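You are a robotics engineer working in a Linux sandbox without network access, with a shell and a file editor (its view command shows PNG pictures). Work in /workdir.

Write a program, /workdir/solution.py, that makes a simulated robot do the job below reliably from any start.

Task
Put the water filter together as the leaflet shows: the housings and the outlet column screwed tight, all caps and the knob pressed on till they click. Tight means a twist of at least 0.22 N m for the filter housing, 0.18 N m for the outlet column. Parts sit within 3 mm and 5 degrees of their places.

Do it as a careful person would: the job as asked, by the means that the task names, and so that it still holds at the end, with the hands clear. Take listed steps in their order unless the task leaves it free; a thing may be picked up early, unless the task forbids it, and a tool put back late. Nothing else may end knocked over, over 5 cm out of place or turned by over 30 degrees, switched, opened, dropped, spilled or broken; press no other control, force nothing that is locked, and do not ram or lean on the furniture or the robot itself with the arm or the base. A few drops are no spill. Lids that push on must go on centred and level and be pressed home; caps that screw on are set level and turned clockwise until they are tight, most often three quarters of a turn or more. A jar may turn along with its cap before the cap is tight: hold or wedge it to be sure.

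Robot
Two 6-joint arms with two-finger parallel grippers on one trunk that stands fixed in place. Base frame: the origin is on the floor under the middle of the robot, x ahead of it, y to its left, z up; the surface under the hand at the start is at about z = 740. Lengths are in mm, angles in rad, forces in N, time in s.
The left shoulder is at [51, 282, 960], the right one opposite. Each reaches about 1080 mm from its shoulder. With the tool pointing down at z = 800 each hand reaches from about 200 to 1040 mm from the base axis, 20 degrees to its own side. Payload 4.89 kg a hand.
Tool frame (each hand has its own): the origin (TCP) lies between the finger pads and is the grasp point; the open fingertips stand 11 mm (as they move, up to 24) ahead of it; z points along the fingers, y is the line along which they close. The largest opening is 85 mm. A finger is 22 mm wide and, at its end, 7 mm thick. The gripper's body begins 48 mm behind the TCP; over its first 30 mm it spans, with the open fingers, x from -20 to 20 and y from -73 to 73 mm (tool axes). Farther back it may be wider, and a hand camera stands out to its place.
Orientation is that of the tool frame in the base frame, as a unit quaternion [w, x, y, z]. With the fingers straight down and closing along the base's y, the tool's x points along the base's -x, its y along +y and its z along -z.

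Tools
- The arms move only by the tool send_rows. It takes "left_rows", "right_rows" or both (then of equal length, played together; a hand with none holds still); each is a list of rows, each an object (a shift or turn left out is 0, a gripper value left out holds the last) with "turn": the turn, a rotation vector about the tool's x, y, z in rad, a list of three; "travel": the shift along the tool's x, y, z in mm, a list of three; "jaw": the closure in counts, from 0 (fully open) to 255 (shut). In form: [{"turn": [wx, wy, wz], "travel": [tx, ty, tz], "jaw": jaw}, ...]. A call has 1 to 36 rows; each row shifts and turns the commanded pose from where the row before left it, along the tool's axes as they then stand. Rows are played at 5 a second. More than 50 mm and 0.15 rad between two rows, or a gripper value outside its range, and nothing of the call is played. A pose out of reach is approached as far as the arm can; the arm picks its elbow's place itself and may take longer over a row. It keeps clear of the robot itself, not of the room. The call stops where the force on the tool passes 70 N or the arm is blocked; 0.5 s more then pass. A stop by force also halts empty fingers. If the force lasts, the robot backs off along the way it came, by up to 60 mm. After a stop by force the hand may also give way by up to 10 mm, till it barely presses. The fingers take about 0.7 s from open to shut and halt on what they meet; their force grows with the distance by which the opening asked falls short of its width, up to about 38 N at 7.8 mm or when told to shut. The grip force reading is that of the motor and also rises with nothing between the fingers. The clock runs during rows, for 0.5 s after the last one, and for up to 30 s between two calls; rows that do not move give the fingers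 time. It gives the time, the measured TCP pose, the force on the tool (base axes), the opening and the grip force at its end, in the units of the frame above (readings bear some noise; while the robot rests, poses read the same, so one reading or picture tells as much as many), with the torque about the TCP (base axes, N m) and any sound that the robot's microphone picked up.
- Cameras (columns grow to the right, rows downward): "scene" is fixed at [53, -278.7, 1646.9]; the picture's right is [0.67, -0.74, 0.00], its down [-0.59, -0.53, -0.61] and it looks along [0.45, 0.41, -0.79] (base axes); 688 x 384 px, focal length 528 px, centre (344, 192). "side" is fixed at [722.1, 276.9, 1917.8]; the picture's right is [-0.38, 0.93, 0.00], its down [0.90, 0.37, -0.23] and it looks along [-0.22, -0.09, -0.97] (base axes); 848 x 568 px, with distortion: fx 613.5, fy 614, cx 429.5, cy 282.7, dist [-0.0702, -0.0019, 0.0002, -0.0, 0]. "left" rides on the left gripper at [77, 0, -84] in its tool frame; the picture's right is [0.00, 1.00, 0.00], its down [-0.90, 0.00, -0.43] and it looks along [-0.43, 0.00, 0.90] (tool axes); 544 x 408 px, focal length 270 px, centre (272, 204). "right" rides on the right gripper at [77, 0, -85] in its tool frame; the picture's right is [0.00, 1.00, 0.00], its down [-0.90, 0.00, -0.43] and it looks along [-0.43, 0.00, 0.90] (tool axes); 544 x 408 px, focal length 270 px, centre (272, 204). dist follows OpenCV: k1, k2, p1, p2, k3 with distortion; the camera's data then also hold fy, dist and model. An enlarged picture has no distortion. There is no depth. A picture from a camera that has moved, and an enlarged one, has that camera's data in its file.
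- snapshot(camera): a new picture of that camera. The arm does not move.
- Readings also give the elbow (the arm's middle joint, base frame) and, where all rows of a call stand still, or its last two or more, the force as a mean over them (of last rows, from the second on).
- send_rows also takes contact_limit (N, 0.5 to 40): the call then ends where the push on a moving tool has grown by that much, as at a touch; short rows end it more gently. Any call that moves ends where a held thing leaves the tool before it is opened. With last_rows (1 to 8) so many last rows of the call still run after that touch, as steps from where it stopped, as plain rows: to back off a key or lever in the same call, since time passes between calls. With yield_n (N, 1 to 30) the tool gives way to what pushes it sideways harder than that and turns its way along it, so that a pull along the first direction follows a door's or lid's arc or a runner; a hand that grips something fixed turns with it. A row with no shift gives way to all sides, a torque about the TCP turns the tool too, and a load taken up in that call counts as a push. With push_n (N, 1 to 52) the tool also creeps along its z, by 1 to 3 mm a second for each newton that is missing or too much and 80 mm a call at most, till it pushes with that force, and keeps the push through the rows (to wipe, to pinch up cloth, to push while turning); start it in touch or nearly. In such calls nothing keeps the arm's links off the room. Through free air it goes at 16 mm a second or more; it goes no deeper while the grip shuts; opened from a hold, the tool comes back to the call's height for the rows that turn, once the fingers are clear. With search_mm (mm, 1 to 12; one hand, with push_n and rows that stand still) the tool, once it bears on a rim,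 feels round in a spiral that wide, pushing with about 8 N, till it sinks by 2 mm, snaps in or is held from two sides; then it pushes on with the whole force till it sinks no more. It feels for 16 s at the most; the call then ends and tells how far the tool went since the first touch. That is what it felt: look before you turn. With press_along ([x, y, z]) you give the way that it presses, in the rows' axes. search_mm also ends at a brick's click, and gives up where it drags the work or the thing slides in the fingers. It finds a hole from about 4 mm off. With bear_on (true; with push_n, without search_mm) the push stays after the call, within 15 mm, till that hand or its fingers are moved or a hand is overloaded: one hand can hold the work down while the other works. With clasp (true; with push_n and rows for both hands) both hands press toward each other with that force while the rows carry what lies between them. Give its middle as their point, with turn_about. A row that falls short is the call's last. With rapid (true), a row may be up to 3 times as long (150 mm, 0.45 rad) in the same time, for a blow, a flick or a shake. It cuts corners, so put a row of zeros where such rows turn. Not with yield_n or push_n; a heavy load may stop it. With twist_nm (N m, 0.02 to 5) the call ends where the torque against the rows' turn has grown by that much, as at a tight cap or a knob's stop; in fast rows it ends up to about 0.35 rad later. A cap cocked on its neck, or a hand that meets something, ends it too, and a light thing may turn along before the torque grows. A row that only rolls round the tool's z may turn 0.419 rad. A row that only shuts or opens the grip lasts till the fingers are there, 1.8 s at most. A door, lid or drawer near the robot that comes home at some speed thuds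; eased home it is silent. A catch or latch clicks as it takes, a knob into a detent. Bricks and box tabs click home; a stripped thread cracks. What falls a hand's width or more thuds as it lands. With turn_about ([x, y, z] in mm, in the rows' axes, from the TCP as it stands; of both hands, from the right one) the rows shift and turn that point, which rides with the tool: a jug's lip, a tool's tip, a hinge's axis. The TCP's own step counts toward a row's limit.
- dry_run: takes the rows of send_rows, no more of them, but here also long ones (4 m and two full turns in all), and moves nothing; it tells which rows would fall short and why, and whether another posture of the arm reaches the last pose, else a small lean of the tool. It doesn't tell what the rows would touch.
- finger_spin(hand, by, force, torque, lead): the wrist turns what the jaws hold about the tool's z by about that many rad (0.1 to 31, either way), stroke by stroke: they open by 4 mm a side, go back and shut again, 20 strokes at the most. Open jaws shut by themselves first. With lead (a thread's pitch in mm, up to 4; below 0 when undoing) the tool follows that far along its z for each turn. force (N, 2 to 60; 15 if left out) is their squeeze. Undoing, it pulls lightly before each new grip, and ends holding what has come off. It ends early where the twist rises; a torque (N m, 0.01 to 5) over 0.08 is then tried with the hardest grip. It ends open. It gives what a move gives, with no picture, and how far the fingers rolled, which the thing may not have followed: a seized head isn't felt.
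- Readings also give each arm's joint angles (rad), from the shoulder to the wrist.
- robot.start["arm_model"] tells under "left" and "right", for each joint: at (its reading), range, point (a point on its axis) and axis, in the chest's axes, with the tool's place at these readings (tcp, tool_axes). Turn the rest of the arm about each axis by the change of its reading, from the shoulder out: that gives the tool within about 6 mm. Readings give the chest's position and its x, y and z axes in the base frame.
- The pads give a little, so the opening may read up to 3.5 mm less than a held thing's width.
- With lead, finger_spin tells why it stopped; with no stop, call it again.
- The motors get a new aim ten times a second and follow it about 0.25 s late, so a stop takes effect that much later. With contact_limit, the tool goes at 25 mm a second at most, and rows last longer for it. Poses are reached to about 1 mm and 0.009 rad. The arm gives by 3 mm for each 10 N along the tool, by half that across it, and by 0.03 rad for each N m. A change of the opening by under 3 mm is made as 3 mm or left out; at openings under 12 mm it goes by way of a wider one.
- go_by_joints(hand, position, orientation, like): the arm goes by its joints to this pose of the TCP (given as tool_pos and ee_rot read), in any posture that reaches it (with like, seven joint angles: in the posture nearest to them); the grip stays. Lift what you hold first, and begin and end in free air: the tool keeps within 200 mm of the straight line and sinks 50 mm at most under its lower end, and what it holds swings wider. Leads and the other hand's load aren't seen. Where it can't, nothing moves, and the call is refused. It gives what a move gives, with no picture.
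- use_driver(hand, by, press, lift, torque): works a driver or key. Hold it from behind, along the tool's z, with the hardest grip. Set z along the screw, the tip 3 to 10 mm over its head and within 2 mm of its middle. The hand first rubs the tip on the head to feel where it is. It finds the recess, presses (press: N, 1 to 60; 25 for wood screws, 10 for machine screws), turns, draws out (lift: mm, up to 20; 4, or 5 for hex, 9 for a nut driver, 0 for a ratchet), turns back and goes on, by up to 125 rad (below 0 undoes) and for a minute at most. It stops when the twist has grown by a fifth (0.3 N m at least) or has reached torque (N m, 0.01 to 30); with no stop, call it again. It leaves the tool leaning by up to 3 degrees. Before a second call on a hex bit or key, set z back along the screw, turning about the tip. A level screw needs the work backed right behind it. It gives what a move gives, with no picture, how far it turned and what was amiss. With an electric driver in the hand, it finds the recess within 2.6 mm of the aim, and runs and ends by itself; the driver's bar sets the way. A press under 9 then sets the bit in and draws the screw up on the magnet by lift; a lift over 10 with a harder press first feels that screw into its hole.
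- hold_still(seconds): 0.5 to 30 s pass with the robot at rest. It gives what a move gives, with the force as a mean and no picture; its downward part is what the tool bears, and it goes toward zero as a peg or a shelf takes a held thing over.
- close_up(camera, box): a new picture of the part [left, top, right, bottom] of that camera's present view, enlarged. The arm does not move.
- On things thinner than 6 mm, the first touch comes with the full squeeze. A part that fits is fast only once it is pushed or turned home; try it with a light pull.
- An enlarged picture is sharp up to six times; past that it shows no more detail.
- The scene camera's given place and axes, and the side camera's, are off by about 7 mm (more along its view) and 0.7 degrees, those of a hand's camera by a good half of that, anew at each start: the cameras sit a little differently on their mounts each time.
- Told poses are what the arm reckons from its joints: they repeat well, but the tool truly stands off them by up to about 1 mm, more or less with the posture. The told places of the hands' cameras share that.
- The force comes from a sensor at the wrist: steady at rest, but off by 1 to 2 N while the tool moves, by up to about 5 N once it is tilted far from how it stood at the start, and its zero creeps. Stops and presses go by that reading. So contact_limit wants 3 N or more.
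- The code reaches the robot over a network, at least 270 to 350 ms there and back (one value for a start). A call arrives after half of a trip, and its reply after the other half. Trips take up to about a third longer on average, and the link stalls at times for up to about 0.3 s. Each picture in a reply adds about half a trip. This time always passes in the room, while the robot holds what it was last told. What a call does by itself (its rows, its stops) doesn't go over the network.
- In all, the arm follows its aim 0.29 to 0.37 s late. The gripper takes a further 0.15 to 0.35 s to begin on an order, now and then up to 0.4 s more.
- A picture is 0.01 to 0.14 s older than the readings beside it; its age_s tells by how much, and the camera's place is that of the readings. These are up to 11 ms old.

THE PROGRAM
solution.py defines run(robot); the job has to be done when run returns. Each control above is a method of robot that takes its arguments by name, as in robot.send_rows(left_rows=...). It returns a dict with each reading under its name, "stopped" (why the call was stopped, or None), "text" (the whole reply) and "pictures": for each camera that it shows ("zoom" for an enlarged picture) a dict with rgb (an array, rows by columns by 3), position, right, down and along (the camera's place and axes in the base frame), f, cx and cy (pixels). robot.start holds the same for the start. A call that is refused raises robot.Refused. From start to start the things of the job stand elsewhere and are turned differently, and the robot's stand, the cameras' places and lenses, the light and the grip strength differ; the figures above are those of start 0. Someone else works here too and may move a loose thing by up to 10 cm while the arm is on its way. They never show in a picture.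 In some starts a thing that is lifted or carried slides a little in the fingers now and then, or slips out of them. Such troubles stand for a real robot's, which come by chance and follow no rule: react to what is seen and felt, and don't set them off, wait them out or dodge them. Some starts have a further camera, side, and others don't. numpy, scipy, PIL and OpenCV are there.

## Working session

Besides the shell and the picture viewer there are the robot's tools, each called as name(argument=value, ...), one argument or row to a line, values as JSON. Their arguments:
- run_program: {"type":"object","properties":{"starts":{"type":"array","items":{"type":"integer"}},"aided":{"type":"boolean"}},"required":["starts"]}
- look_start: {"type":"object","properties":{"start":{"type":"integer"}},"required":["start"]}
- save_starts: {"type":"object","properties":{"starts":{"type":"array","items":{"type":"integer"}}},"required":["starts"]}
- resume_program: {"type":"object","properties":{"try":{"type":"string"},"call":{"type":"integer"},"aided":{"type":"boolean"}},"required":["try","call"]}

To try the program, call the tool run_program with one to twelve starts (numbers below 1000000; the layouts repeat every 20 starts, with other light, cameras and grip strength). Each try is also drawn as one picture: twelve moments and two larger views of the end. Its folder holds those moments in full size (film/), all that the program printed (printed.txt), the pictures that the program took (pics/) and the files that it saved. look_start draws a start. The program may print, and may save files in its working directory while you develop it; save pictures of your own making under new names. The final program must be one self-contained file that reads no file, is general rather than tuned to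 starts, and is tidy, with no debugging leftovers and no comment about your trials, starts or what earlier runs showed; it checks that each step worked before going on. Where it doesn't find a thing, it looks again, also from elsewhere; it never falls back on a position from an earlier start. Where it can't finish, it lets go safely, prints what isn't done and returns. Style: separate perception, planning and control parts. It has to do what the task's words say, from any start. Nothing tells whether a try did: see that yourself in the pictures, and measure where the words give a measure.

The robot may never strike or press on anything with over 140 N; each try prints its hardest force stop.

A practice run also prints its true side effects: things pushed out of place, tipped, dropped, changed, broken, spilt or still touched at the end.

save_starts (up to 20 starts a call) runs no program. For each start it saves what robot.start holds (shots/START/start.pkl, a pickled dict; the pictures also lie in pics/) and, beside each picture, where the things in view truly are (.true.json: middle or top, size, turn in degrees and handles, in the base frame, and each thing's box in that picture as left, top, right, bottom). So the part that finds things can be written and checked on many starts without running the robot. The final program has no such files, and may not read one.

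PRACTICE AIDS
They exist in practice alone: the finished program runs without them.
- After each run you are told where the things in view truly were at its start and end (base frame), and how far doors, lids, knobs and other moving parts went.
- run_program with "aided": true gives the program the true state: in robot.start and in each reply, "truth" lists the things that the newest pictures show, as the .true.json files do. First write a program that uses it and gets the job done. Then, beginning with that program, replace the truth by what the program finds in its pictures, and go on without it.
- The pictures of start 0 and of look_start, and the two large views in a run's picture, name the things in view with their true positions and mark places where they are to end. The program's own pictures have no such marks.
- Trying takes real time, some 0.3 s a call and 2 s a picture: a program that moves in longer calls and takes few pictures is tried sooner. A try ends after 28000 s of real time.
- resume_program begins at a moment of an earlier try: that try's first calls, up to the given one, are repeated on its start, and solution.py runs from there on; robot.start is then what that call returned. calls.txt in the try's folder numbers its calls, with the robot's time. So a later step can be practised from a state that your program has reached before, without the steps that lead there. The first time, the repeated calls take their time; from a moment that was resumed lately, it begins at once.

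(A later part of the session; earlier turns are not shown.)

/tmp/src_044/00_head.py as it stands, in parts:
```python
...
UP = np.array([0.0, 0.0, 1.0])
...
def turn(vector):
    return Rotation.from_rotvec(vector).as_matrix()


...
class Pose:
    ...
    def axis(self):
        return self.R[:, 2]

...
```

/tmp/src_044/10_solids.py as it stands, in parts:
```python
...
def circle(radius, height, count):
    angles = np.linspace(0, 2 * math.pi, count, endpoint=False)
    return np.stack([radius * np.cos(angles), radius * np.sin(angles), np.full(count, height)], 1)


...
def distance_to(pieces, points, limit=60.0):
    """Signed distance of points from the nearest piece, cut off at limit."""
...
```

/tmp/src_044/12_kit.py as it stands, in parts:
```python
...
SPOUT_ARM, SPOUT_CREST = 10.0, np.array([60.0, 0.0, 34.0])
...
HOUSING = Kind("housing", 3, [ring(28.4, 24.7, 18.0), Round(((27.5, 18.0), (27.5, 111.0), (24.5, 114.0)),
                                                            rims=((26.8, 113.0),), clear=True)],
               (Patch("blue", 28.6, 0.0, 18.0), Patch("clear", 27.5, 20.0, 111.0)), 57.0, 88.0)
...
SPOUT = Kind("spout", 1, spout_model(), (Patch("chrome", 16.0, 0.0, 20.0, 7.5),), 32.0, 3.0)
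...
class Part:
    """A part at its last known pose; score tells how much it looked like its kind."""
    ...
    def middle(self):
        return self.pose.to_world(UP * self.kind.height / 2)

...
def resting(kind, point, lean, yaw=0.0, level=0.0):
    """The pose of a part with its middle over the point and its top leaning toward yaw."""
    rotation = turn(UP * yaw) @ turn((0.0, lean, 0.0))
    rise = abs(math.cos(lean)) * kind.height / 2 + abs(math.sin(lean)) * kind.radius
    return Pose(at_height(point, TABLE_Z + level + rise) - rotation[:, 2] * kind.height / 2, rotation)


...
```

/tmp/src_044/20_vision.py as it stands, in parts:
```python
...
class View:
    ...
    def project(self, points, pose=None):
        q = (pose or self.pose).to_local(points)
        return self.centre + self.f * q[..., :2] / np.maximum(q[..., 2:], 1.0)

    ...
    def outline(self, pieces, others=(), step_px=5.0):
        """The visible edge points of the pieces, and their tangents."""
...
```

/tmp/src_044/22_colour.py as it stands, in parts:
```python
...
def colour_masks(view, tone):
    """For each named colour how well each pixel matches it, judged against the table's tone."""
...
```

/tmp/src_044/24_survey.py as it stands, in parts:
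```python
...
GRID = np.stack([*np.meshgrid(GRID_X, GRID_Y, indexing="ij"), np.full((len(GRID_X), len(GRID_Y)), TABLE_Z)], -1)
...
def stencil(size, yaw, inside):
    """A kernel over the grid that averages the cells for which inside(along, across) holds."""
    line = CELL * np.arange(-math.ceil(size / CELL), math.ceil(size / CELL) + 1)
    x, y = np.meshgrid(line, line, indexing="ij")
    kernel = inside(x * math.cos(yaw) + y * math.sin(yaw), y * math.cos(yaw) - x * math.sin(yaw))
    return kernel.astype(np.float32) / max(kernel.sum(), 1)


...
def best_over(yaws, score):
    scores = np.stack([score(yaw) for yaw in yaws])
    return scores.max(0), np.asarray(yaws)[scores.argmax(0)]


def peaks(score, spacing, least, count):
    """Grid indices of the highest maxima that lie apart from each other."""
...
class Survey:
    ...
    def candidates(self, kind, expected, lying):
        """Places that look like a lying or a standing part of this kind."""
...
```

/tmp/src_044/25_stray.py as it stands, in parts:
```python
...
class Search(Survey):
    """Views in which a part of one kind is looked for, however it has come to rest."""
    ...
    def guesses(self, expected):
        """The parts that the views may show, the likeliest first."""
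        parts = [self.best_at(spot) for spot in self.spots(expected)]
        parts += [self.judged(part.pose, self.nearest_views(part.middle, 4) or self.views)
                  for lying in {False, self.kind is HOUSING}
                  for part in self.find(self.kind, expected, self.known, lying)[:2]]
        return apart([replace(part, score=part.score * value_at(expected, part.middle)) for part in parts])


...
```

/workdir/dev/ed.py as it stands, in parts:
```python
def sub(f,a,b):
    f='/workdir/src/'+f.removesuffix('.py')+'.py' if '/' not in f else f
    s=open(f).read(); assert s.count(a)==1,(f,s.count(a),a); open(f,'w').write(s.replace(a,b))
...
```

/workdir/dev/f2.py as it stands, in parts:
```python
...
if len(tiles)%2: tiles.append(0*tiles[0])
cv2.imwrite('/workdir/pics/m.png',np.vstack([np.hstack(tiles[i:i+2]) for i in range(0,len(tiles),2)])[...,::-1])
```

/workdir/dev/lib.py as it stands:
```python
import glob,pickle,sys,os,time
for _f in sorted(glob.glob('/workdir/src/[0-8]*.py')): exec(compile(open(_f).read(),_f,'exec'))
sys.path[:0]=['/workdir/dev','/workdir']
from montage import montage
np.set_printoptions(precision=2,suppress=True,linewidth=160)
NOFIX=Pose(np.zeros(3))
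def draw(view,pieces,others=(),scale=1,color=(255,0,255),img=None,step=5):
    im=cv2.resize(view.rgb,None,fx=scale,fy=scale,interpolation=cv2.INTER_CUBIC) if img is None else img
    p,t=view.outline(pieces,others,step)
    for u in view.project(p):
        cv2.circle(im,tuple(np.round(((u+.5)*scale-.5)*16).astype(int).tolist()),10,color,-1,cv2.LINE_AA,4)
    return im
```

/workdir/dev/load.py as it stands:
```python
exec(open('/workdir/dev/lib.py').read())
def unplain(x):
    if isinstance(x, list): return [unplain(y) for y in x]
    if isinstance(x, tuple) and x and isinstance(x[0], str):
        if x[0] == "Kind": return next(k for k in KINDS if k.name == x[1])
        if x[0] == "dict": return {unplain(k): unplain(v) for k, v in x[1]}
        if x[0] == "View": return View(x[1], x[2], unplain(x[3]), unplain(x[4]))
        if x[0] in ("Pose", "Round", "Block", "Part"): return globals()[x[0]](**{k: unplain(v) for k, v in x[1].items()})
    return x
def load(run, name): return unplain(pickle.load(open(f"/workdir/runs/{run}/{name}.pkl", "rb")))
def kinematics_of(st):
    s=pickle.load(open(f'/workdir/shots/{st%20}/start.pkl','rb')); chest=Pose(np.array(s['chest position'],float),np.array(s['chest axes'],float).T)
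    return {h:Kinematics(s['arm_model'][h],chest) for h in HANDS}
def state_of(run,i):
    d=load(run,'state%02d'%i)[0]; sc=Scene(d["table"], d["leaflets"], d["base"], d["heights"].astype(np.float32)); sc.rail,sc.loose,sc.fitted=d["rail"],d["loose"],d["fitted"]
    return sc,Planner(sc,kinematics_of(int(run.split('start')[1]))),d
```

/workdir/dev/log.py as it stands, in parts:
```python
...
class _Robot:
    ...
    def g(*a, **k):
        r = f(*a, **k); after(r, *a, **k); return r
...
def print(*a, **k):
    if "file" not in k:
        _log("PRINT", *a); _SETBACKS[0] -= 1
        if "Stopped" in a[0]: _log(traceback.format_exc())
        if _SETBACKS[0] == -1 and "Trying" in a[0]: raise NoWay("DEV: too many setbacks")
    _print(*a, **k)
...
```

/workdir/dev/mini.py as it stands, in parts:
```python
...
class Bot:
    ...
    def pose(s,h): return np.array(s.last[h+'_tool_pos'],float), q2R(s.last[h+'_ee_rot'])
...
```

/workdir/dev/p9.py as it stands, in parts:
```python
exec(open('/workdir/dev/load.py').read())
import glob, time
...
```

```bash
cd /workdir && cat src/24_survey.py; sed -n 1,213p src/12_kit.py
```

```text
# --------------------------------------------------------------------------------------
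# Perception: what stands where on the table
# --------------------------------------------------------------------------------------

CELL = 2.5
GRID_X, GRID_Y = np.arange(120.0, 1080.0, CELL), np.arange(-620.0, 950.0, CELL)
GRID = np.stack([*np.meshgrid(GRID_X, GRID_Y, indexing="ij"), np.full((len(GRID_X), len(GRID_Y)), TABLE_Z)], -1)
LEAFLET_LEAN, LEAFLET_LENGTH = 0.52, 330.0
TALLEST_THING = 160.0


def stencil(size, yaw, inside):
    """A kernel over the grid that averages the cells for which inside(along, across) holds."""
    line = CELL * np.arange(-math.ceil(size / CELL), math.ceil(size / CELL) + 1)
    x, y = np.meshgrid(line, line, indexing="ij")
    kernel = inside(x * math.cos(yaw) + y * math.sin(yaw), y * math.cos(yaw) - x * math.sin(yaw))
    return kernel.astype(np.float32) / max(kernel.sum(), 1)


def annulus(inner, outer):
    return stencil(outer, 0, lambda a, b: (np.hypot(a, b) >= inner) & (np.hypot(a, b) <= outer))


def bar(yaw, start, end, half_width, aside=0.0):
    size = math.hypot(max(abs(start), abs(end)), half_width + abs(aside))
    return stencil(size, yaw, lambda a, b: (a >= start) & (a <= end) & (abs(b - aside) <= half_width))


def border(yaw, half_length, half_width, gap, breadth):
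    def inside(a, b):
        out = np.maximum(np.abs(a) - half_length, np.abs(b) - half_width)
        return (out >= gap) & (out <= gap + breadth)
    return stencil(math.hypot(half_length, half_width) + 1.5 * max(gap + breadth, 0), yaw, inside)


def contrast(plane, inside, outside):
    """For each cell the plane's mean under one kernel less that under another."""
    size = max(len(inside), len(outside))
    inside, outside = (np.pad(kernel, (size - len(kernel)) // 2) for kernel in (inside, outside))
    return cv2.filter2D(plane, -1, inside - outside, borderType=cv2.BORDER_CONSTANT)


def best_over(yaws, score):
    scores = np.stack([score(yaw) for yaw in yaws])
    return scores.max(0), np.asarray(yaws)[scores.argmax(0)]


def peaks(score, spacing, least, count):
    """Grid indices of the highest maxima that lie apart from each other."""
    score, found = score.astype(np.float32), []
    while len(found) < count and score.max() > least:
        row, column = np.unravel_index(score.argmax(), score.shape)
        found.append((row, column))
        cv2.circle(score, (int(column), int(row)), round(spacing / CELL), -1.0, -1)
    return found


def front_edge(cells, depth):
    """The frame of the straight near edge of a region of the grid, and the points on that edge."""
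    columns = np.flatnonzero(cells.any(0))
    points = GRID[cells[:, columns].argmax(0), columns]
    points = points[np.abs(points[:, 0] - np.percentile(points[:, 0], 35)) < depth]
    slope, offset = least_squares(lambda c: points[:, 0] - c[0] * points[:, 1] - c[1],
                                  (0.0, np.median(points[:, 0])), loss="cauchy", f_scale=2.0).x
    frame = upright((offset, 0.0), 0.0, -math.atan(slope))
    return frame, frame.to_local(points)


def value_at(cells, point):
    return ndimage.map_coordinates(cells, (point - GRID[0, 0])[:2, None] / CELL, order=0)[0]


def within(table, inset):
    return (np.abs(table.at.to_local(GRID)[..., :2]) < table.half[:2] - inset).all(-1)


class Relief:
    """Whatever stands on the table up to the given heights over the grid, as a solid."""
    STEP = 2 * CELL

    def __init__(self, heights):
        self.heights = heights
        coarse = ndimage.maximum_filter(heights, 2)[::2, ::2]
        levels = np.arange(self.STEP / 2, TALLEST_THING + 70, self.STEP)
        self.field = np.float32(ndimage.distance_transform_edt(coarse[..., None] < levels, self.STEP) - self.STEP / 2)
        self.at = Pose(GRID[0, 0] + UP * self.STEP / 2)
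        self.sphere = np.zeros(3), 1e5

    def distance(self, q):
        above = np.maximum(q[:, 2] - self.STEP * (self.field.shape[2] - 1), 0)
        return above + ndimage.map_coordinates(self.field, q.T / self.STEP, order=1, mode="nearest")


class Survey:
    """Wide views of the table, laid over each other on level planes."""

    def __init__(self, views, tone):
        self.views = views
        self.masks = [colour_masks(view, tone[view.hand]) for view in views]
        self.clear = [unhidden(view, view.hand_pieces) for view in views]

    def ignore(self, pieces):
        """Leaves out of what follows the pixels that these known things cover."""
        self.clear = [clear & unhidden(view, pieces) for view, clear in zip(self.views, self.clear)]

    def layers(self, colour, height):
        """Each view's mask on the plane at that height, and where the view sees that plane."""
        layers = []
        for view, masks, clear in zip(self.views, self.masks, self.clear):
            lens = np.array([[view.f, 0, view.centre[0]], [0, view.f, view.centre[1]], [0, 0, 1]])
            to_pixels = lens @ np.c_[CELL * view.pose.R.T[:, [1, 0]], view.pose.to_local(GRID[0, 0] + UP * height)]
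            layers.append([cv2.warpPerspective(image, to_pixels, GRID.shape[1::-1],
                                               flags=cv2.INTER_LINEAR | cv2.WARP_INVERSE_MAP)
                           for image in np.float32([masks[colour], clear])])
        values, seen = np.moveaxis(layers, 1, 0)
        return values * (seen > 0.9), seen > 0.9

    def plane(self, colour, *heights):
        sums = np.sum([[layer.sum(0) for layer in self.layers(colour, height)] for height in heights], 0)
        return (sums[0] / (sums[1] + 0.15 * len(heights))).astype(np.float32)

    def empty(self, height):
        """The cells at that height through which a view sees bare table, and the cells seen at all."""
        values, seen = self.layers("table", height)
        return cv2.GaussianBlur(values.max(0), (0, 0), 0.8) > 0.6, seen.any(0)

    def table_top(self):
        """A block for the table as far as it has been seen."""
        labels, _ = ndimage.label(ndimage.binary_opening(self.empty(0.0)[0], np.ones((5, 5))))
        sizes = np.bincount(labels.ravel())[1:]
        cells = np.isin(labels, 1 + np.flatnonzero(sizes >= 0.05 * sizes.max()))
        frame, _ = front_edge(cells, 40.0)
        (_, right, _), (far, left, _) = np.percentile(frame.to_local(GRID[cells]), (0, 99.99), axis=0)
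        return placed([block((0, far), (right, left), (-60, 0))], frame)[0]

    def leaflets(self, table):
        """The leaning sheets at the back of the table."""
        bare, seen = self.empty(0.0)
        back = within(table, 0) & (table.at.to_local(GRID)[..., 0] > table.half[0] - 300)
        covered = back & seen & ~ndimage.binary_opening(bare, np.ones((3, 3)))
        labels, count = ndimage.label(ndimage.binary_opening(covered, np.ones((20, 60))))
        sheets = []
        for label in range(1, count + 1):
            frame, edge = front_edge(labels == label, 20.0)
            sheet = block((-CELL, 170), (edge[:, 1].min() - CELL, edge[:, 1].max() + CELL), (0, LEAFLET_LENGTH))
            sheets += placed([sheet], Pose(frame.p, frame.R @ turn((0, LEAFLET_LEAN, 0))))
        return sheets

    def heights(self, table, known=()):
        """How high things can reach on each cell, leaving out the known solids."""
        bare, seen = self.empty(0.0)
        covered = seen & ~bare & within(table, 8) & (distance_to(known, GRID + UP * 10) > 9)
        covered = ndimage.binary_opening(covered, np.ones((4, 4)))
        heights = np.zeros(covered.shape, np.float32)
        for height in np.arange(10.0, TALLEST_THING + 1, 10.0):
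            heights[covered] = height
            covered &= ~self.empty(height)[0]
        tall = ndimage.maximum_filter(heights * (heights > 45), 7)
        return np.maximum(heights, tall)

    def nearest_views(self, point, count):
        def worth(i):
            uv = self.views[i].project(point)
            seen = self.views[i].contains(uv, 15) and self.clear[i][int(uv[1]), int(uv[0])]
            return np.linalg.norm(self.views[i].pose.p - point) + (0 if seen else 1e4)
        order = sorted(range(len(self.views)), key=worth)
        return [self.views[i] for i in order[:count] if worth(i) < 1e4]

    def base(self, allowed, model):
        """The fit of the base, told from other white things by the model of what stands on it."""
        white = self.plane("white", DECK)
        score, yaws = best_over(np.arange(0, math.pi, math.pi / 48), lambda yaw: contrast(
            white, border(yaw, 180, 50, -22, 18), border(yaw, 180, 50, 6, 16)))
        fits = [fit_solid(views, model, [upright(GRID[i], 0, yaws[i] + flip)], (10, 10, 0, 0, 0, 0.05), 10)
                for i in peaks(score * allowed, 60, 0.2, 2) for flip in (0, math.pi)
                if (views := self.nearest_views(GRID[i] + UP * DECK, 3))]
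        return max(fits, key=lambda fit: fit.support, default=None)

    def standing_score(self, kind, level):
        if kind is SPOUT:
            hub, arm = self.plane("chrome", level + 20), self.plane("chrome", level + 27)
            score, yaws = best_over(np.arange(0, 2 * math.pi, math.pi / 36), lambda yaw: np.minimum(
                *(contrast(arm, bar(yaw, 30, 85, 4), bar(yaw, 30, 85, 4, aside)) for aside in (-12, 12))))
            return contrast(hub, annulus(7, 15), annulus(21, 30)) + score, yaws
        scores = []
        for patch in kind.showing(0.0):
            count = math.ceil((patch.high - patch.low) / 25)
            plane = self.plane(patch.colour, *(level + np.linspace(patch.low, patch.high, 2 * count + 1)[1::2]))
            inside = annulus(patch.bore, max(patch.radius - 1, patch.bore + 3))
            scores.append(contrast(plane, inside, annulus(patch.radius + 4, patch.radius + 12) * patch.stands_out))
            if kind is SEAL:
                scores = [2 * np.minimum(scores[0], contrast(plane, inside, annulus(14, 21)))]
        return jointly(scores), np.zeros(GRID.shape[:2])

    def lying_score(self, kind):
        planes = [self.plane(patch.colour, kind.radius) for patch in kind.patches]

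        def score(yaw):
            scores = []
            for plane, patch in zip(planes, kind.patches):
                start, end = patch.low - kind.height / 2, patch.high - kind.height / 2
                around = bar(yaw, start - 8, end + 8, patch.radius + 10) * patch.stands_out
                scores.append(contrast(plane, bar(yaw, start, end, patch.radius), around))
            return 2 * jointly(scores)
        return best_over(np.arange(0, 2 * math.pi, math.pi / 18), score)

    def room_round(self, radius):
        """For each cell the share of its surroundings that may be bare table or lie before the table."""
        bare, seen = self.empty(0.0)
        before = np.cumsum(ndimage.maximum_filter1d(bare, 41, axis=1), 0) == 0
        return cv2.filter2D((bare | ~seen | before).astype(np.float32), -1, annulus(radius + 4, radius + 20))

    def candidates(self, kind, expected, lying):
        """Places that look like a lying or a standing part of this kind."""
        score, yaws = self.lying_score(kind) if lying else self.standing_score(kind, kind.rest)
        if not lying and not kind.rest:
            score = score * ramp(self.room_round(kind.radius), 0.3, 0.6)
        for i in peaks(score * expected, kind.radius + 14, 0.12, 16 if lying else kind.count + 3):
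            for slide in (0.0, -9.0, 9.0) if lying else (0.0,):
                pose = resting(kind, GRID[i] + slide * heading(yaws[i]), lying * math.pi / 2, yaws[i], kind.rest)
                yield Part(kind, pose, expected[i])

    def find(self, kind, expected, known, lying):
        """The parts of this kind that the views show apart from the known solids, the likeliest first.

        expected tells for each cell how well such a part may be there.
        """
        found, free = [], distance_to(known, GRID + UP * (DECK + 5), 5.0) > 3
        for part in self.candidates(kind, expected * free, lying):
            if views := self.nearest_views(part.middle, 3):
                fit = fit_part(part, views, 6.0, known)
                looks = likeness(Part(kind, fit.pose), self.views, self.masks, self.clear)
                found.append(Part(kind, fit.pose, part.score * looks * math.sqrt(fit.support)))
        return apart(found)

    def kit(self, table, base, leaflets):
        """All parts of the kit that are seen, and the heights of what else covers the table."""
        known, parts = placed([SLAB] + BASE_MODEL, base) + leaflets, []
        expected = within(table, 0) * ramp(np.linalg.norm(GRID - base.p, axis=2), 850, 600)
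        self.ignore(known)
        for kind in KINDS:
            found = self.find(kind, expected, known, lying=kind is HOUSING)[:kind.count]
            pieces = [piece for part in found for piece in part.pieces]
            self.ignore(pieces)
            parts, known = parts + found, known + pieces
        return parts, self.heights(table, known)


def apart(parts):
    """The parts by their scores, without those that stand in a likelier one's place."""
    chosen = []
    for part in sorted(parts, key=lambda part: -part.score):
        if all(flat_distance(part.middle, other.middle) > 1.6 * part.kind.radius
               and flat_distance(part.mark, other.mark) > 0.7 * part.kind.radius for other in chosen):
            chosen.append(part)
    return chosen


def fit_part(part, views, reach, others, freely=False):
    """Fit a part that keeps its height and its lean or, freely, that may change these too."""
    turns = part.kind is SPOUT or abs(part.pose.axis[2]) < 0.9
    yaws = (0.0, -0.12, 0.12) if turns and part.kind is not SPOUT and not freely else (0.0,)
    sigma = (3, 3, 3, 0.12, 0.12, 0.12) if freely else (reach, reach, 0.3, 0, 0, 0.15 * turns)
    centred = Pose(part.pose.p - part.middle, part.pose.R)
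    guesses = [Pose(part.middle, turn(UP * yaw)) for yaw in yaws]
    fit = fit_solid(views, placed(part.kind.model, centred), guesses, sigma, reach, others)
    return replace(fit, pose=fit.pose @ centred)


def chamfered(radius, foot, top, chamfer, bore=0.0, rims=(), at=(0.0, 0.0, 0.0)):
    outline = ((radius, foot), (radius, top - chamfer), (radius - chamfer, top))
    return Round(outline, bore, outline + tuple(rims), Pose(np.array(at, float)))


def ring(radius, bore, height):
    outline = ((radius, 0.0), (radius, height))
    return Round(outline, bore, outline + ((bore, 0.0), (bore, height)))


SPOUT_ARM, SPOUT_CREST = 10.0, np.array([60.0, 0.0, 34.0])


def spout_model():
    path = [(16, 0, 10), (22, 0, 11.5), (57.5, 0, 33.5), (67, 0, 34.5), (81, 0, 30), (87, 0, 19), (88, 0, 12)]
    arm = [rod(a, b, SPOUT_ARM / 2, sides=math.dist(a, b) > 12) for a, b in zip(path, path[1:])]
    return [ring(16.0, 7.5, 20.0)] + arm + [rod((88, 0, 12), (88, 0, 0), 6.0, sides=False)]


@dataclass(frozen=True)
class Patch:
    """A stretch of a part that shows in one colour."""
    colour: str
    radius: float
    low: float
    high: float
    bore: float = 0.0

    @property
    def stands_out(self):
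        return self.colour != "mirror"

    @property
    def hue(self):
        return "blue" if self.colour in ("bluish", "clear") else self.colour

    @property
    def core(self):
        """Points well inside it."""
        radius, length = (self.radius + self.bore) / 2, self.high - self.low
        heights = np.linspace(self.low + 2.5, self.high - 2.5, 1 + int(length / 14))
        return np.concatenate([circle(radius, height, 4 + int(radius / 2)) for height in heights])


@dataclass(eq=False)
class Kind:
    """A kind of part, upright with its foot at the origin.

    width is what the fingers close on, aside how far from the axis they do so, and tips how far over
    the foot they end. A soft part is held with a slight squash. rest is the height of the foot in the
    kit, holder the reach and height of what it stands in there. socket is the radius of a cap's hole.
    """
    name: str
    count: int
    model: list
    patches: tuple
    width: float
    tips: float
    aside: float = 0.0
    squash: float = 0.0
    rest: float = 0.0
    holder: tuple = ()
    socket: float = 0.0

    @property
    def radius(self):
        return self.model[0].radius

    @property
    def height(self):
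        return max(piece.span[1] for piece in self.model if not piece.at.p.any())

    @property
    def mark(self):
        """The middle of its first patch."""
        return UP * (self.patches[0].low + self.patches[0].high) / 2

    @property
    def is_ring(self):
        return self.height < self.radius / 2

    def showing(self, lean):
        """The patches that show from above at that lean: of a clear part that stands, only the clear one."""
        return tuple(patch for patch in self.patches if patch.colour == "clear" and lean < 0.3) or self.patches


def cap(name, count, colour, radius, height, chamfer, socket):
    return Kind(name, count, [chamfered(radius, 0.0, height, chamfer)], (Patch(colour, radius, 0.0, height),),
                2 * radius, 4.0, socket=socket)


def cartridge(name, colour):
    body = chamfered(20.0, 0.0, 72.0, 1.0, 6.6, ((8.0, 72.0), (6.6, 70.6)))
    return Kind(name, 1, [body], (Patch(colour, 20.0, 0.0, 72.0),), 40.0, 46.0)


INLET_CAP = cap("inlet cap", 1, "green", 10.0, 18.0, 2.0, 5.5)
RETAINER = cap("retainer cap", 3, "blue", 14.5, 16.5, 1.5, 6.5)
KNOB = cap("knob", 1, "black", 15.0, 20.0, 3.0, 7.5)
CARTRIDGES = (cartridge("sediment cartridge", "white"), cartridge("carbon cartridge", "black"),
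              cartridge("resin cartridge", "yellow"))
SEAL = Kind("seal", 3, [ring(28.6, 24.2, 5.0)], (Patch("black", 28.6, 0.0, 5.0, 24.2),),
            6.4, 1.1, aside=26.2, rest=16.0, holder=(68.0, 8.0))
WASHER = Kind("outlet washer", 1, [ring(14.0, 6.4, 5.0)], (Patch("red", 14.0, 0.0, 5.0, 6.4),),
              28.0, -1.0, squash=2.3, rest=16.0, holder=(68.0, 8.0))
RISER = Kind("riser pipe", 3, [chamfered(6.0, 0.0, 100.0, 1.0, 3.9, ((3.9, 100.0), (6.0, 90.0), (6.0, 97.0)))],
             (Patch("bluish", 6.0, 90.0, 97.0), Patch("white", 6.0, 25.0, 89.0)),
             12.0, 74.0, rest=8.0, holder=(40.0, 32.0))
HOUSING = Kind("housing", 3, [ring(28.4, 24.7, 18.0), Round(((27.5, 18.0), (27.5, 111.0), (24.5, 114.0)),
                                                            rims=((26.8, 113.0),), clear=True)],
               (Patch("blue", 28.6, 0.0, 18.0), Patch("clear", 27.5, 20.0, 111.0)), 57.0, 88.0)
COLUMN = Kind("outlet column", 1, [chamfered(13.0, 0.0, 115.0, 0.6), chamfered(6.9, 115.0, 146.0, 1.0)],
              (Patch("yellow", 6.9, 115.0, 146.0), Patch("mirror", 13.0, 0.0, 105.0)), 26.5, 93.0)
SPOUT = Kind("spout", 1, spout_model(), (Patch("chrome", 16.0, 0.0, 20.0, 7.5),), 32.0, 3.0)
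KINDS = (HOUSING, *CARTRIDGES, SEAL, WASHER, COLUMN, RISER, RETAINER, INLET_CAP, KNOB, SPOUT)

# The base's own frame: the origin is on the table under its middle, x runs from IN to OUT.
DECK, BOSS_TOP = 32.0, 49.0
INLET_X, BOSS_X, OUTLET_X = -160.0, (-100.0, -14.0, 72.0), 146.0
SLAB = block((-180, 180), (-50, 50), (0, DECK))
BOSSES = [chamfered(23.9, DECK, BOSS_TOP, 1.2, 6.15, ((7.35, BOSS_TOP), (6.15, 47.8)), (x, 0, 0)) for x in BOSS_X]
STUDS = [chamfered(4.9, DECK, 44.0, 1.0, at=(INLET_X, 0, 0)), chamfered(5.8, DECK, 49.0, 1.1, at=(OUTLET_X, 0, 0))]
BASE_MODEL = BOSSES + STUDS


@dataclass(eq=False)
class Part:
    """A part at its last known pose; score tells how much it looked like its kind."""
    kind: Kind
    pose: Pose
    score: float = 1.0

    @property
    def pieces(self):
        return placed(self.kind.model, self.pose)

    @property
    def middle(self):
        return self.pose.to_world(UP * self.kind.height / 2)

    @property
    def mark(self):
        return self.pose.to_world(self.kind.mark)

    @property
    def upended(self):
        return replace(self, pose=self.pose @ Pose(UP * self.kind.height, DOWN))

    @property
    def level(self):
        """The height of its lowest point over the table."""
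        lean = self.pose.lean
        return (self.middle[2] - TABLE_Z - abs(math.cos(lean)) * self.kind.height / 2
                - math.sin(lean) * self.kind.radius)


def upright(point, height=0.0, yaw=0.0):
    return Pose(at_height(point, TABLE_Z + height), turn(UP * yaw))


def resting(kind, point, lean, yaw=0.0, level=0.0):
    """The pose of a part with its middle over the point and its top leaning toward yaw."""
    rotation = turn(UP * yaw) @ turn((0.0, lean, 0.0))
    rise = abs(math.cos(lean)) * kind.height / 2 + abs(math.sin(lean)) * kind.radius
    return Pose(at_height(point, TABLE_Z + level + rise) - rotation[:, 2] * kind.height / 2, rotation)


@dataclass(eq=False)
class Step:
    """One step of the leaflet: which part goes where along the base, and how it is fixed.

    The heights are those of the part's foot over the table: where it meets the guide that takes it,
    how far it sinks while it is held and lightly pushed, and where it ends. lead and torque belong
    to threads.
    """
    kind: Kind
    x: float
    guide: Round
    entry: float
    rest: float
    seat: float
    fixing: str
    lead: float = 0.0
    torque: float = 0.0

    @property
    def is_pierced(self):
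        """Whether the guide stands out of the seated part's top."""
        return self.entry > self.seat + self.kind.height


def leaflet_steps():
    inlet, outlet = STUDS
    risers = [chamfered(6.0, 122.0, 134.0, 1.0, 3.9, ((3.9, 134.0), (6.0, 131.0)), (x, 0, 0)) for x in BOSS_X]
    pin = chamfered(6.9, 172.5, 183.0, 1.0, at=(OUTLET_X, 0, 0))
    steps = [Step(INLET_CAP, INLET_X, inlet, 44.0, 36.0, DECK, "snap")]
    steps += [Step(SEAL, x, boss, BOSS_TOP, 47.5, DECK, "drop") for x, boss in zip(BOSS_X, BOSSES)]
    steps += [Step(RISER, x, boss, BOSS_TOP, 34.0, 34.0, "slide") for x, boss in zip(BOSS_X, BOSSES)]
    steps += [Step(kind, x, riser, 134.0, BOSS_TOP, BOSS_TOP, "slide")
              for kind, x, riser in zip(CARTRIDGES, BOSS_X, risers)]
    steps += [Step(RETAINER, x, riser, 134.0, 126.0, 121.4, "snap") for x, riser in zip(BOSS_X, risers)]
    steps += [Step(HOUSING, x, boss, BOSS_TOP, 43.4, 37.0, "screw", 2.3, 0.36) for x, boss in zip(BOSS_X, BOSSES)]
    return steps + [Step(WASHER, OUTLET_X, outlet, 49.0, 43.0, DECK, "drop"),
                    Step(COLUMN, OUTLET_X, outlet, 49.0, 45.0, 37.0, "screw", 1.45, 0.30),
                    Step(SPOUT, OUTLET_X, pin, 183.0, 152.0, 152.0, "slide"),
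                    Step(KNOB, OUTLET_X, pin, 183.0, 176.0, 172.3, "snap")]


def seat_pose(base, step, height):
    """Where the step's part stands at that height; its x points to the base's labelled side."""
    return base @ Pose(np.array([step.x, 0.0, height]), turn(-UP * math.pi / 2))
```

```bash
cd /workdir && grep -n -A40 "STEP 18" runs/043_start101/log.txt | cut -c1-220 | head -60; cat dev/mkstate.py 2>/dev/null | head -20; ls dev; cat src/14_hand.py
```

```text
216:c481 t1330 ==== STEP 18 spout real 2547 cpu 86 rss 432
217-c481 t1330 spout 146.0 left  [565. -93. 767.] 33/0 52.0 -> [589.  55. 918.] 32/0 cost 0.9 real 2547
218-c483 t1335    sight v073 [564.14 -92.35 740.71] d [-1.11  0.65 -0.02] dyaw 0.4 sup 0.79 scale 0.999
219-c487 t1343       send_rows {} {'stopped': 'stopped in row 3 (left hand): the held thing left the tool; the commanded pose is now the measured one'} [563.7, -92.5, 814.6] F [-1.2, -0.6, -0.9] open 0.0
220-c487 t1343 PRINT Trying again: the spout has slipped out.
221-c494 t1356    guesses spout [696, -284, 751]/15:0.25 [678, 51, 749]/1:0.23 [619, -46, 754]/89:0.20 [564, -75, 761]/104:0.19
222-c500 t1382    inspect v074 3 [708, -285, 747]/89:0.25 rest [708, -285, 747]/89:0.25
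223-c507 t1406    inspect v077 3 [687, 52, 755]/80:0.12 rest [687, 52, 755]/80:0.12
224-c513 t1426    inspect v080 3 [619, -46, 754]/91:0.11 rest [619, -46, 754]/91:0.11
225-c530 t1458    guesses spout [686, 236, 751]/24:0.25 [681, 91, 742]/7:0.18 [554, 34, 777]/104:0.17 [517, -25, 749]/93:0.17
226-c537 t1488    inspect v083 3 [695, 230, 749]/92:0.21 rest [695, 230, 749]/92:0.21
227-c543 t1508    inspect v086 3 [689, 86, 739]/86:0.15 rest [689, 86, 739]/86:0.15
228-c549 t1527    inspect v089 3 [555, 36, 781]/105:0.18 rest [555, 36, 781]/105:0.18
229-c549 t1527 PRINT Trying again: the spout is not to be seen.
230-c556 t1544    guesses spout [625, 34, 765]/84:0.30 [680, 83, 747]/9:0.23 [691, -295, 745]/14:0.23 [554, 33, 778]/108:0.16
231-c563 t1573    inspect v092 3 [627, 41, 785]/65:0.15 rest [627, 41, 785]/65:0.15
232-c569 t1593    inspect v095 3 [683, 82, 758]/143:0.09 rest [683, 82, 758]/143:0.09
233-c576 t1615    inspect v098 3 [709, -288, 750]/100:0.14 rest [709, -288, 750]/100:0.14
234-c594 t1650    guesses spout [696, -530, 749]/17:0.29 [623, 33, 776]/95:0.26 [694, -475, 748]/13:0.22 [557, 33, 765]/116:0.20
235-c600 t1678    inspect v101 3 [701, -528, 751]/21:0.12 rest [701, -528, 751]/21:0.12
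236-c607 t1699    inspect v104 3 [623, 33, 769]/93:0.25 rest [623, 33, 769]/93:0.25
237-c614 t1720    inspect v107 3 [701, -468, 760]/148:0.12 rest [701, -468, 760]/148:0.12
238-c614 t1720 NO MOVE
239-c614 t1720 PRINT Trying again: the spout is out of reach.
240-c621 t1738    guesses spout [679, 49, 750]/11:0.19 [553, 34, 774]/75:0.18 [624, 33, 770]/92:0.18 [680, 79, 753]/1:0.17
241-c627 t1762    inspect v110 3 [679, 50, 748]/18:0.22 rest [679, 50, 748]/18:0.22
242-c633 t1781    inspect v113 3 [555, 30, 752]/7:0.11 rest [555, 30, 752]/7:0.11
243-c639 t1801    inspect v116 3 [681, 86, 763]/137:0.08 rest [681, 86, 763]/137:0.08
244-c656 t1833    guesses spout [687, 281, 750]/10:0.27 [684, 158, 745]/14:0.23 [626, -43, 756]/102:0.21 [554, 33, 779]/74:0.15
245-c663 t1869    inspect v119 3 [692, 280, 745]/76:0.15 rest [692, 280, 745]/76:0.15
246-c669 t1886    inspect v122 3 [693, 160, 749]/82:0.21 rest [693, 160, 749]/82:0.21
247-c675 t1906    inspect v125 3 [626, -42, 756]/104:0.10 rest [626, -42, 756]/104:0.10
248-c675 t1906 NO MOVE
249-c675 t1906 PRINT Trying again: the spout is out of reach.
250-c681 t1918    guesses spout [689, 50, 750]/4:0.29 [626, -40, 759]/106:0.18 [557, 34, 772]/127:0.17 [621, 231, 784]/81:0.15
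251-c687 t1941    inspect v128 3 [690, 50, 752]/7:0.17 rest [690, 50, 752]/7:0.17
252-c693 t1959    inspect v131 3 [619, -45, 756]/82:0.07 rest [619, -45, 756]/82:0.07
253-c699 t1980    inspect v134 3 [556, 34, 775]/121:0.17 rest [556, 34, 775]/121:0.17
254-c716 t2010    guesses spout [702, -483, 751]/12:0.28 [626, 38, 781]/114:0.19 [606, 365, 772]/115:0.16 [626, -38, 763]/141:0.16
255-c722 t2040    inspect v137 3 [705, -479, 750]/2:0.21 rest [705, -479, 750]/0:0.21
256-c729 t2060    inspect v140 3 [606, 366, 770]/112:0.15 rest [606, 366, 770]/112:0.15
c1.py
cal.pkl
cal0.py
cal1.py
cases.py
check.py
d1.py
d2.py
drop.py
e1.py
e10.py
e11.py
e2.py
e3.py
e4.py
e5.py
e6.py
e7.py
e8.py
e9.py
ed.py
exp_arm.py
f0.py
f1.py
f2.py
g0.py
g1.py
h1.py
h2.py
h3.py
h4.py
k1.py
k2.py
k3.py
lib.py
load.py
log.py
m1.py
m2.py
margins.py
meas.py
mini.py
montage.py
o1.py
o2.py
odd.py
p1.py
p2.py
p3.py
p4.py
p5.py
p6.py
p8.py
p9.py
q1.py
res.py
resume.py
s1.py
s2.py
s5.py
seal_stat.py
searches.pkl
sp.py
sp2.py
sp3.py
src_038
stat.py
state.py
stray.py
sup.py
sv.py
sv_report.py
top.py
v0.py
wash.py
xb.sh


FULL_OPENING, FINGER_WIDTH = 85.0, 22.0
LENS_F, PICTURE_SIZE = 270.5, np.array([544.0, 408.0])
CAMERA = Pose(np.array([77.0, 0.0, -84.5]), np.array([[0.0, -0.902, -0.432], [1.0, 0.0, 0.0], [0.0, -0.432, 0.902]]))


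def tip_reach(opening):
    """How far the fingertips stand ahead of the TCP."""
    return float(np.interp(opening, (0, 15, 32, 45, 58, 72, 85), (24.1, 24.3, 23.2, 21.7, 19.5, 15.8, 11.0)))


def hand_model(opening):
    """The gripper in its tool frame: four blocks for the fingers, then links, body and camera."""
    half, tip = opening / 2, tip_reach(opening)
    pieces = [block((-11, 11), (side * half, side * (half + thick)), (tip - back, tip - front))
              for side in (-1, 1) for thick, back, front in ((7.5, 8, 0), (13, 38, 6))]
    pieces += [block((-14, 14), (side * half, side * (half + 34)), (tip - 58, tip - 36)) for side in (-1, 1)]
    knuckles = 64 + 0.13 * opening
    pieces += [block((-20, 20), (-knuckles, knuckles), (-90, min(tip - 58, -44))),
               block((-54, 38), (-38, 38), (-150, -85)),
               block((38, 98), (-18, 18), (-125, -80))]
    return pieces


def skin(pieces, spacing=11.0):
    """Points on the surfaces of the pieces."""
    points = []
    for piece in pieces:
        if isinstance(piece, Block):
            axes = [np.linspace(-h, h, max(2, math.ceil(2 * h / spacing) + 1)) for h in piece.half]
            grid = np.stack(np.meshgrid(*axes), -1).reshape(-1, 3)
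            local = grid[(np.abs(grid) >= piece.half - 1e-6).any(1)]
        else:
            low, high = piece.span
            heights = np.linspace(low, high, max(2, math.ceil((high - low) / spacing) + 1))
            local = np.concatenate([circle(piece.radius, h, max(8, int(7 * piece.radius / spacing))) for h in heights])
        points.append(piece.at.to_world(local))
    return np.concatenate(points)
```

```bash
cd /workdir && cat > /tmp/s1.py <<'E'
exec(open('/workdir/dev/load.py').read())
import glob
views,kind,known,look,floors,exp=load('043_start101','search494')
sc,pl,d=state_of('043_start101',18)
tiles=[]
for v in views:
    m=colour_masks(v,d['tone'][v.hand])['chrome'].astype(np.float32)
    u=v.project(np.array([524,-80,752.])).round().astype(int)
    print(u,v.rgb.shape)
    x0,y0=np.clip(u[0]-60,0,424),np.clip(u[1]-60,0,288)
    a=v.rgb[y0:y0+120,x0:x0+120]; b=np.repeat((m[y0:y0+120,x0:x0+120]*255).astype(np.uint8)[...,None],3,2)
    tiles.append(cv2.resize(np.vstack([a,b]),None,fx=4,fy=4,interpolation=cv2.INTER_CUBIC))
cv2.imwrite('/workdir/pics/m.png',np.hstack(tiles)[...,::-1])
E
python3 /tmp/s1.py
```

```text
[209  77] (408, 544, 3)
[280 199] (408, 544, 3)
[351  74] (408, 544, 3)
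```

View /workdir/pics/m.png

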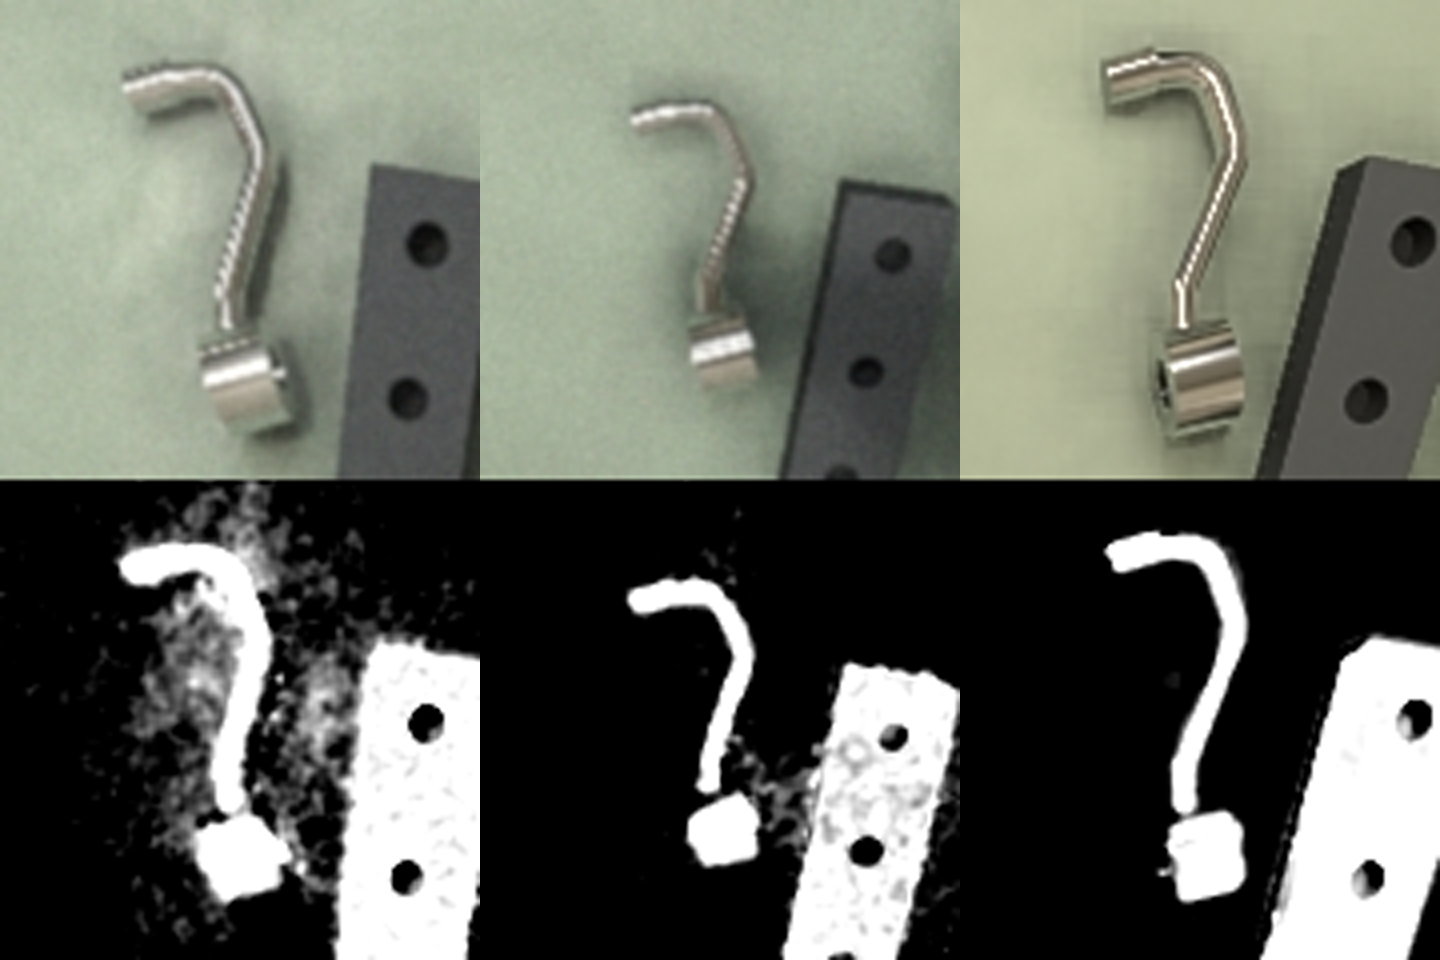

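```bash
cd /workdir && cat dev/resume.py dev/drop.py dev/ed.py dev/lib.py && cat > /tmp/e1.py <<'E'
exec(open('/workdir/dev/ed.py').read())
sub('src/12_kit.py','''SPOUT_ARM, SPOUT_CREST = 10.0, np.array([60.0, 0.0, 34.0])
''','''SPOUT_ARM, SPOUT_CREST, SPOUT_NOZZLE = 10.0, np.array([60.0, 0.0, 34.0]), np.array([88.0, 0.0, 0.0])
SPOUT_ON_SIDE = math.pi / 2 - 0.114
''')
sub('src/12_kit.py','''def resting(kind, point, lean, yaw=0.0, level=0.0):
    """The pose of a part with its middle over the point and its top leaning toward yaw."""
    rotation = turn(UP * yaw) @ turn((0.0, lean, 0.0))
''','''def resting(kind, point, lean, yaw=0.0, level=0.0, spin=0.0):
    """The pose of a part with its middle over the point and its top leaning toward yaw, spun about its own axis."""
    rotation = turn(UP * yaw) @ turn((0.0, lean, 0.0)) @ turn(UP * spin)
''')
sub('src/24_survey.py','''    def room_round(self, radius):''','''    def fallen_spouts(self, expected):
        """Places that look like a spout that lies on its left or its right side."""
        plane = self.plane("chrome", SPOUT_ARM)
        for side in (-1, 1):
            score, yaws = best_over(np.arange(0, 2 * math.pi, math.pi / 36), lambda yaw: contrast(
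                plane, spout_profile(yaw, side, -20, 0), spout_profile(yaw, side, 4, 11)))
            for i in peaks(score * expected, 40.0, 0.2, 2):
                yield Part(SPOUT, resting(SPOUT, GRID[i], math.pi / 2, yaws[i], 0.0, side * SPOUT_ON_SIDE), expected[i])

    def room_round(self, radius):''')
sub('src/24_survey.py','''def contrast(plane, inside, outside):''','''def spout_profile(yaw, side, near, far):
    """The cells that lie between near and far outside a spout on its side, the top of whose hub faces toward yaw."""
    def inside(a, b):
        distance = distance_to(SPOUT.model, np.stack([side * b, 0 * a, a + SPOUT.height / 2], -1))
        return (distance >= near) & (distance <= far) & (np.hypot(a, b) > SPOUT.radius * (near > 0))
    return stencil(110.0, yaw, inside)


def contrast(plane, inside, outside):''')
sub('src/24_survey.py','''        for part in self.candidates(kind, expected * free, lying):
''','''        fallen = lying and kind is SPOUT
        for part in self.fallen_spouts(expected * free) if fallen else self.candidates(kind, expected * free, lying):
''')
sub('src/25_stray.py','for lying in {False, self.kind is HOUSING}','for lying in {False, self.kind in (HOUSING, SPOUT)}')
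E
python3 /tmp/e1.py && ./build.sh && cat > /tmp/s2.py <<'E'
exec(open('/workdir/dev/load.py').read())
import time
sc,pl,d=state_of('043_start101',18); sc.loose=[p for p in sc.loose if p.kind is not SPOUT]
for n in ('search494','search530','search556','search621'):
    views,kind,known,look,floors,exp=load('043_start101',n)
    t=time.time(); S=Search(views,d['tone'],SPOUT,sc); g=S.guesses(exp.astype(float))
    print(n,'%.1f'%(time.time()-t),[(p.middle.round().tolist(),round(math.degrees(p.pose.lean)),round(p.score,2), p.pose.R[:,0].round(2).tolist()) for p in g[:3]])
    if n=='search494':
        tiles=[]
        for v in views:
            u=v.project(np.array([524,-80,752.])).round().astype(int)
            x0,y0=np.clip(u[0]-60,0,424),np.clip(u[1]-60,0,288)
            im=cv2.resize(v.rgb[y0:y0+120,x0:x0+120],None,fx=5,fy=5,interpolation=cv2.INTER_CUBIC)
            for q in v.project(v.outline(g[0].pieces,(),8)[0]): cv2.circle(im,tuple(np.round(((q-(x0,y0)+.5)*5-.5)).astype(int).tolist()),1,(255,0,255),-1)
            tiles.append(im)
        cv2.imwrite('/workdir/pics/m.png',np.hstack(tiles)[...,::-1])
E
python3 /tmp/s2.py
```

```text
"""dev/resume.py RUN STEP -> builds solution.py that goes on from that step; prints the call number"""
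import sys, pickle, base64, zlib, subprocess
raw = open(f"/workdir/runs/{sys.argv[1]}/state{int(sys.argv[2]):02d}.pkl", "rb").read()
open("/workdir/dev/state.py", "w").write("_STATE = %r\n" % base64.b64encode(zlib.compress(raw)).decode())
subprocess.run(["/workdir/build.sh", "dev/log.py", "dev/state.py"] + sys.argv[3:])
print("call", dict(pickle.loads(raw)[0][1])["call"])


# ---------------- drop test (development only; run aided): the real job, but the fingers let parts fall ----------------
_SETBACKS[0] = 10 ** 6
_SEEN, _RNG, _DROP, _CHANCE = set(), [None], [None], [0.0]
_getattr = _Robot.__getattr__
def _getattr2(s, name):
    f = _getattr(s, name)
    def call(**kw):
        rep = f(**kw)
        if name in ("snapshot", "close_up") and rep.get("truth"):
            T = rep["truth"]; T = T["things"] if isinstance(T, dict) else T
            held = any(a.load for a in _JOB[0].arms.values())
            for t in T:
                key = (t["name"], tuple(t.get("centre") or ()), t.get("tilt"))
                if key not in _SEEN and not held:
                    _SEEN.add(key)
                    if _JOB[0].scene is not None and _JOB[0].scene.loose: _log("   TRUE", *key, "yaw", t.get("yaw"))
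        return rep
    return call
_Robot.__getattr__ = _getattr2
_take = Job.take
def _take2(s, arm, T):
    if _RNG[0].random() < _CHANCE[0]: _DROP[0] = int(_RNG[0].choice([1, 2, 2, 3, 3, 3, 4, 5, 6, 7, 8, 10]))
    _CHANCE[0] = 0.12 if T.part.kind is HOUSING and _DROP[0] is None else 0.0
    return _take(s, arm, T)
Job.take = _take2
_follow = Arm.follow
def _follow2(s, legs, opening=None, **o):
    if _DROP[0] and s.load and not o:
        poses = [p for leg in legs for p in leg]; n = _DROP[0]
        if n > len(poses) and len(poses) <= 3 and n > 3 and np.allclose(poses[-1].p[:2], s.aim.p[:2]): _DROP[0] -= 3; return _follow(s, legs, opening, **o)
        _DROP[0] = None; rows = []
        for pose in poses[:n + 2]:
            change, s.aim = s.aim.inverse() @ pose, pose
            rows.append({"travel": change.p.tolist(), "turn": turn_of(change.R).tolist()})
        (kind, hold), s.load = s.load, None
        rows[min(n, len(rows)) - 1]["jaw"] = s.jaw(grip_width(kind, hold) + 6); s.play(rows); s.aim = s.pose; s.stopped = "left the tool"
        _log("   DROPPED", kind.name, "at", s.pose.p, "row", n)
        raise Slip("the %s was dropped on purpose" % kind.name)
    return _follow(s, legs, opening, **o)
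Arm.follow = _follow2
_CHANCES = {"inlet cap": .8, "seal": .55, "riser pipe": .55, "retainer cap": .45, "housing": .25, "outlet washer": .8, "outlet column": .6, "spout": .8, "knob": .7}
def _run(robot):
    job, dead, result = Job(robot), set(), []
    _RNG[0] = np.random.default_rng(int(abs(sum(robot.start["left_tool_pos"]) * 1000)) + int(np.asarray(robot.start["pictures"]["left"]["rgb"], float).sum()))
    job.survey()
    for step in leaflet_steps():
        if step.x not in dead:
            _CHANCE[0] = _CHANCES.get(step.kind.name, .3) * (time.time() - _T0 < 4200); _DROP[0] = None
            try: job.do(step); continue
            except NoWay as e:
                _log("==== FAILED", e); result.append(str(e)); dead.add(step.x)
                with contextlib.suppress(NoWay): job.recover()
                stuck = [p for p in job.scene.loose_of(step.kind)]
        if job.scene.lacks(step.kind): job.scene.fitted.append(Part(step.kind, Pose(np.array([0, 0, -900.0]))))
    _print("FAILED:", result); job.withdraw()
_print2 = print
def print(*a, **k):
    if "file" in k: return _print2(*a, **k)
    _log("PRINT", *a)
def sub(f,a,b):
    f='/workdir/src/'+f.removesuffix('.py')+'.py' if '/' not in f else f
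    s=open(f).read(); assert s.count(a)==1,(f,s.count(a),a); open(f,'w').write(s.replace(a,b))
def between(f,start,end,new):
    """replaces from start (inclusive) up to end (exclusive; None = end of file)"""
    f='/workdir/src/'+f.removesuffix('.py')+'.py' if '/' not in f else f
    s=open(f).read(); assert s.count(start)==1,(f,s.count(start),start); i=s.index(start); j=len(s) if end is None else s.index(end,i+1)
    open(f,'w').write(s[:i]+new+s[j:])
import glob,pickle,sys,os,time
for _f in sorted(glob.glob('/workdir/src/[0-8]*.py')): exec(compile(open(_f).read(),_f,'exec'))
sys.path[:0]=['/workdir/dev','/workdir']
from montage import montage
np.set_printoptions(precision=2,suppress=True,linewidth=160)
NOFIX=Pose(np.zeros(3))
def draw(view,pieces,others=(),scale=1,color=(255,0,255),img=None,step=5):
    im=cv2.resize(view.rgb,None,fx=scale,fy=scale,interpolation=cv2.INTER_CUBIC) if img is None else img
    p,t=view.outline(pieces,others,step)
    for u in view.project(p):
        cv2.circle(im,tuple(np.round(((u+.5)*scale-.5)*16).astype(int).tolist()),10,color,-1,cv2.LINE_AA,4)
    return im
2702 solution.py
search494 14.8 [([563.0, -80.0, 755.0], 90, np.float64(0.42), [-0.95, -0.22, -0.23]), ([698.0, -305.0, 760.0], 104, np.float64(0.28), [0.23, -0.97, 0.05]), ([678.0, 51.0, 749.0], 2, np.float64(0.23), [-0.04, 1.0, -0.02])]
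search530 17.3 [([564.0, -80.0, 758.0], 91, np.float64(0.34), [-0.98, -0.16, -0.12]), ([697.0, -370.0, 757.0], 108, np.float64(0.28), [0.3, 0.94, -0.13]), ([686.0, 236.0, 751.0], 24, np.float64(0.25), [0.0, -0.92, -0.39])]
search556 14.7 [([687.0, 124.0, 755.0], 98, np.float64(0.35), [0.15, -0.99, -0.05]), ([567.0, -82.0, 757.0], 106, np.float64(0.35), [-0.95, -0.27, -0.15]), ([625.0, 34.0, 765.0], 85, np.float64(0.3), [-0.63, -0.14, 0.77])]
search621 13.3 [([565.0, -81.0, 758.0], 99, np.float64(0.41), [-0.95, -0.29, -0.12]), ([682.0, 47.0, 755.0], 100, np.float64(0.29), [0.29, 0.95, -0.08]), ([553.0, 34.0, 774.0], 75, np.float64(0.18), [0.26, -0.57, 0.78])]
```

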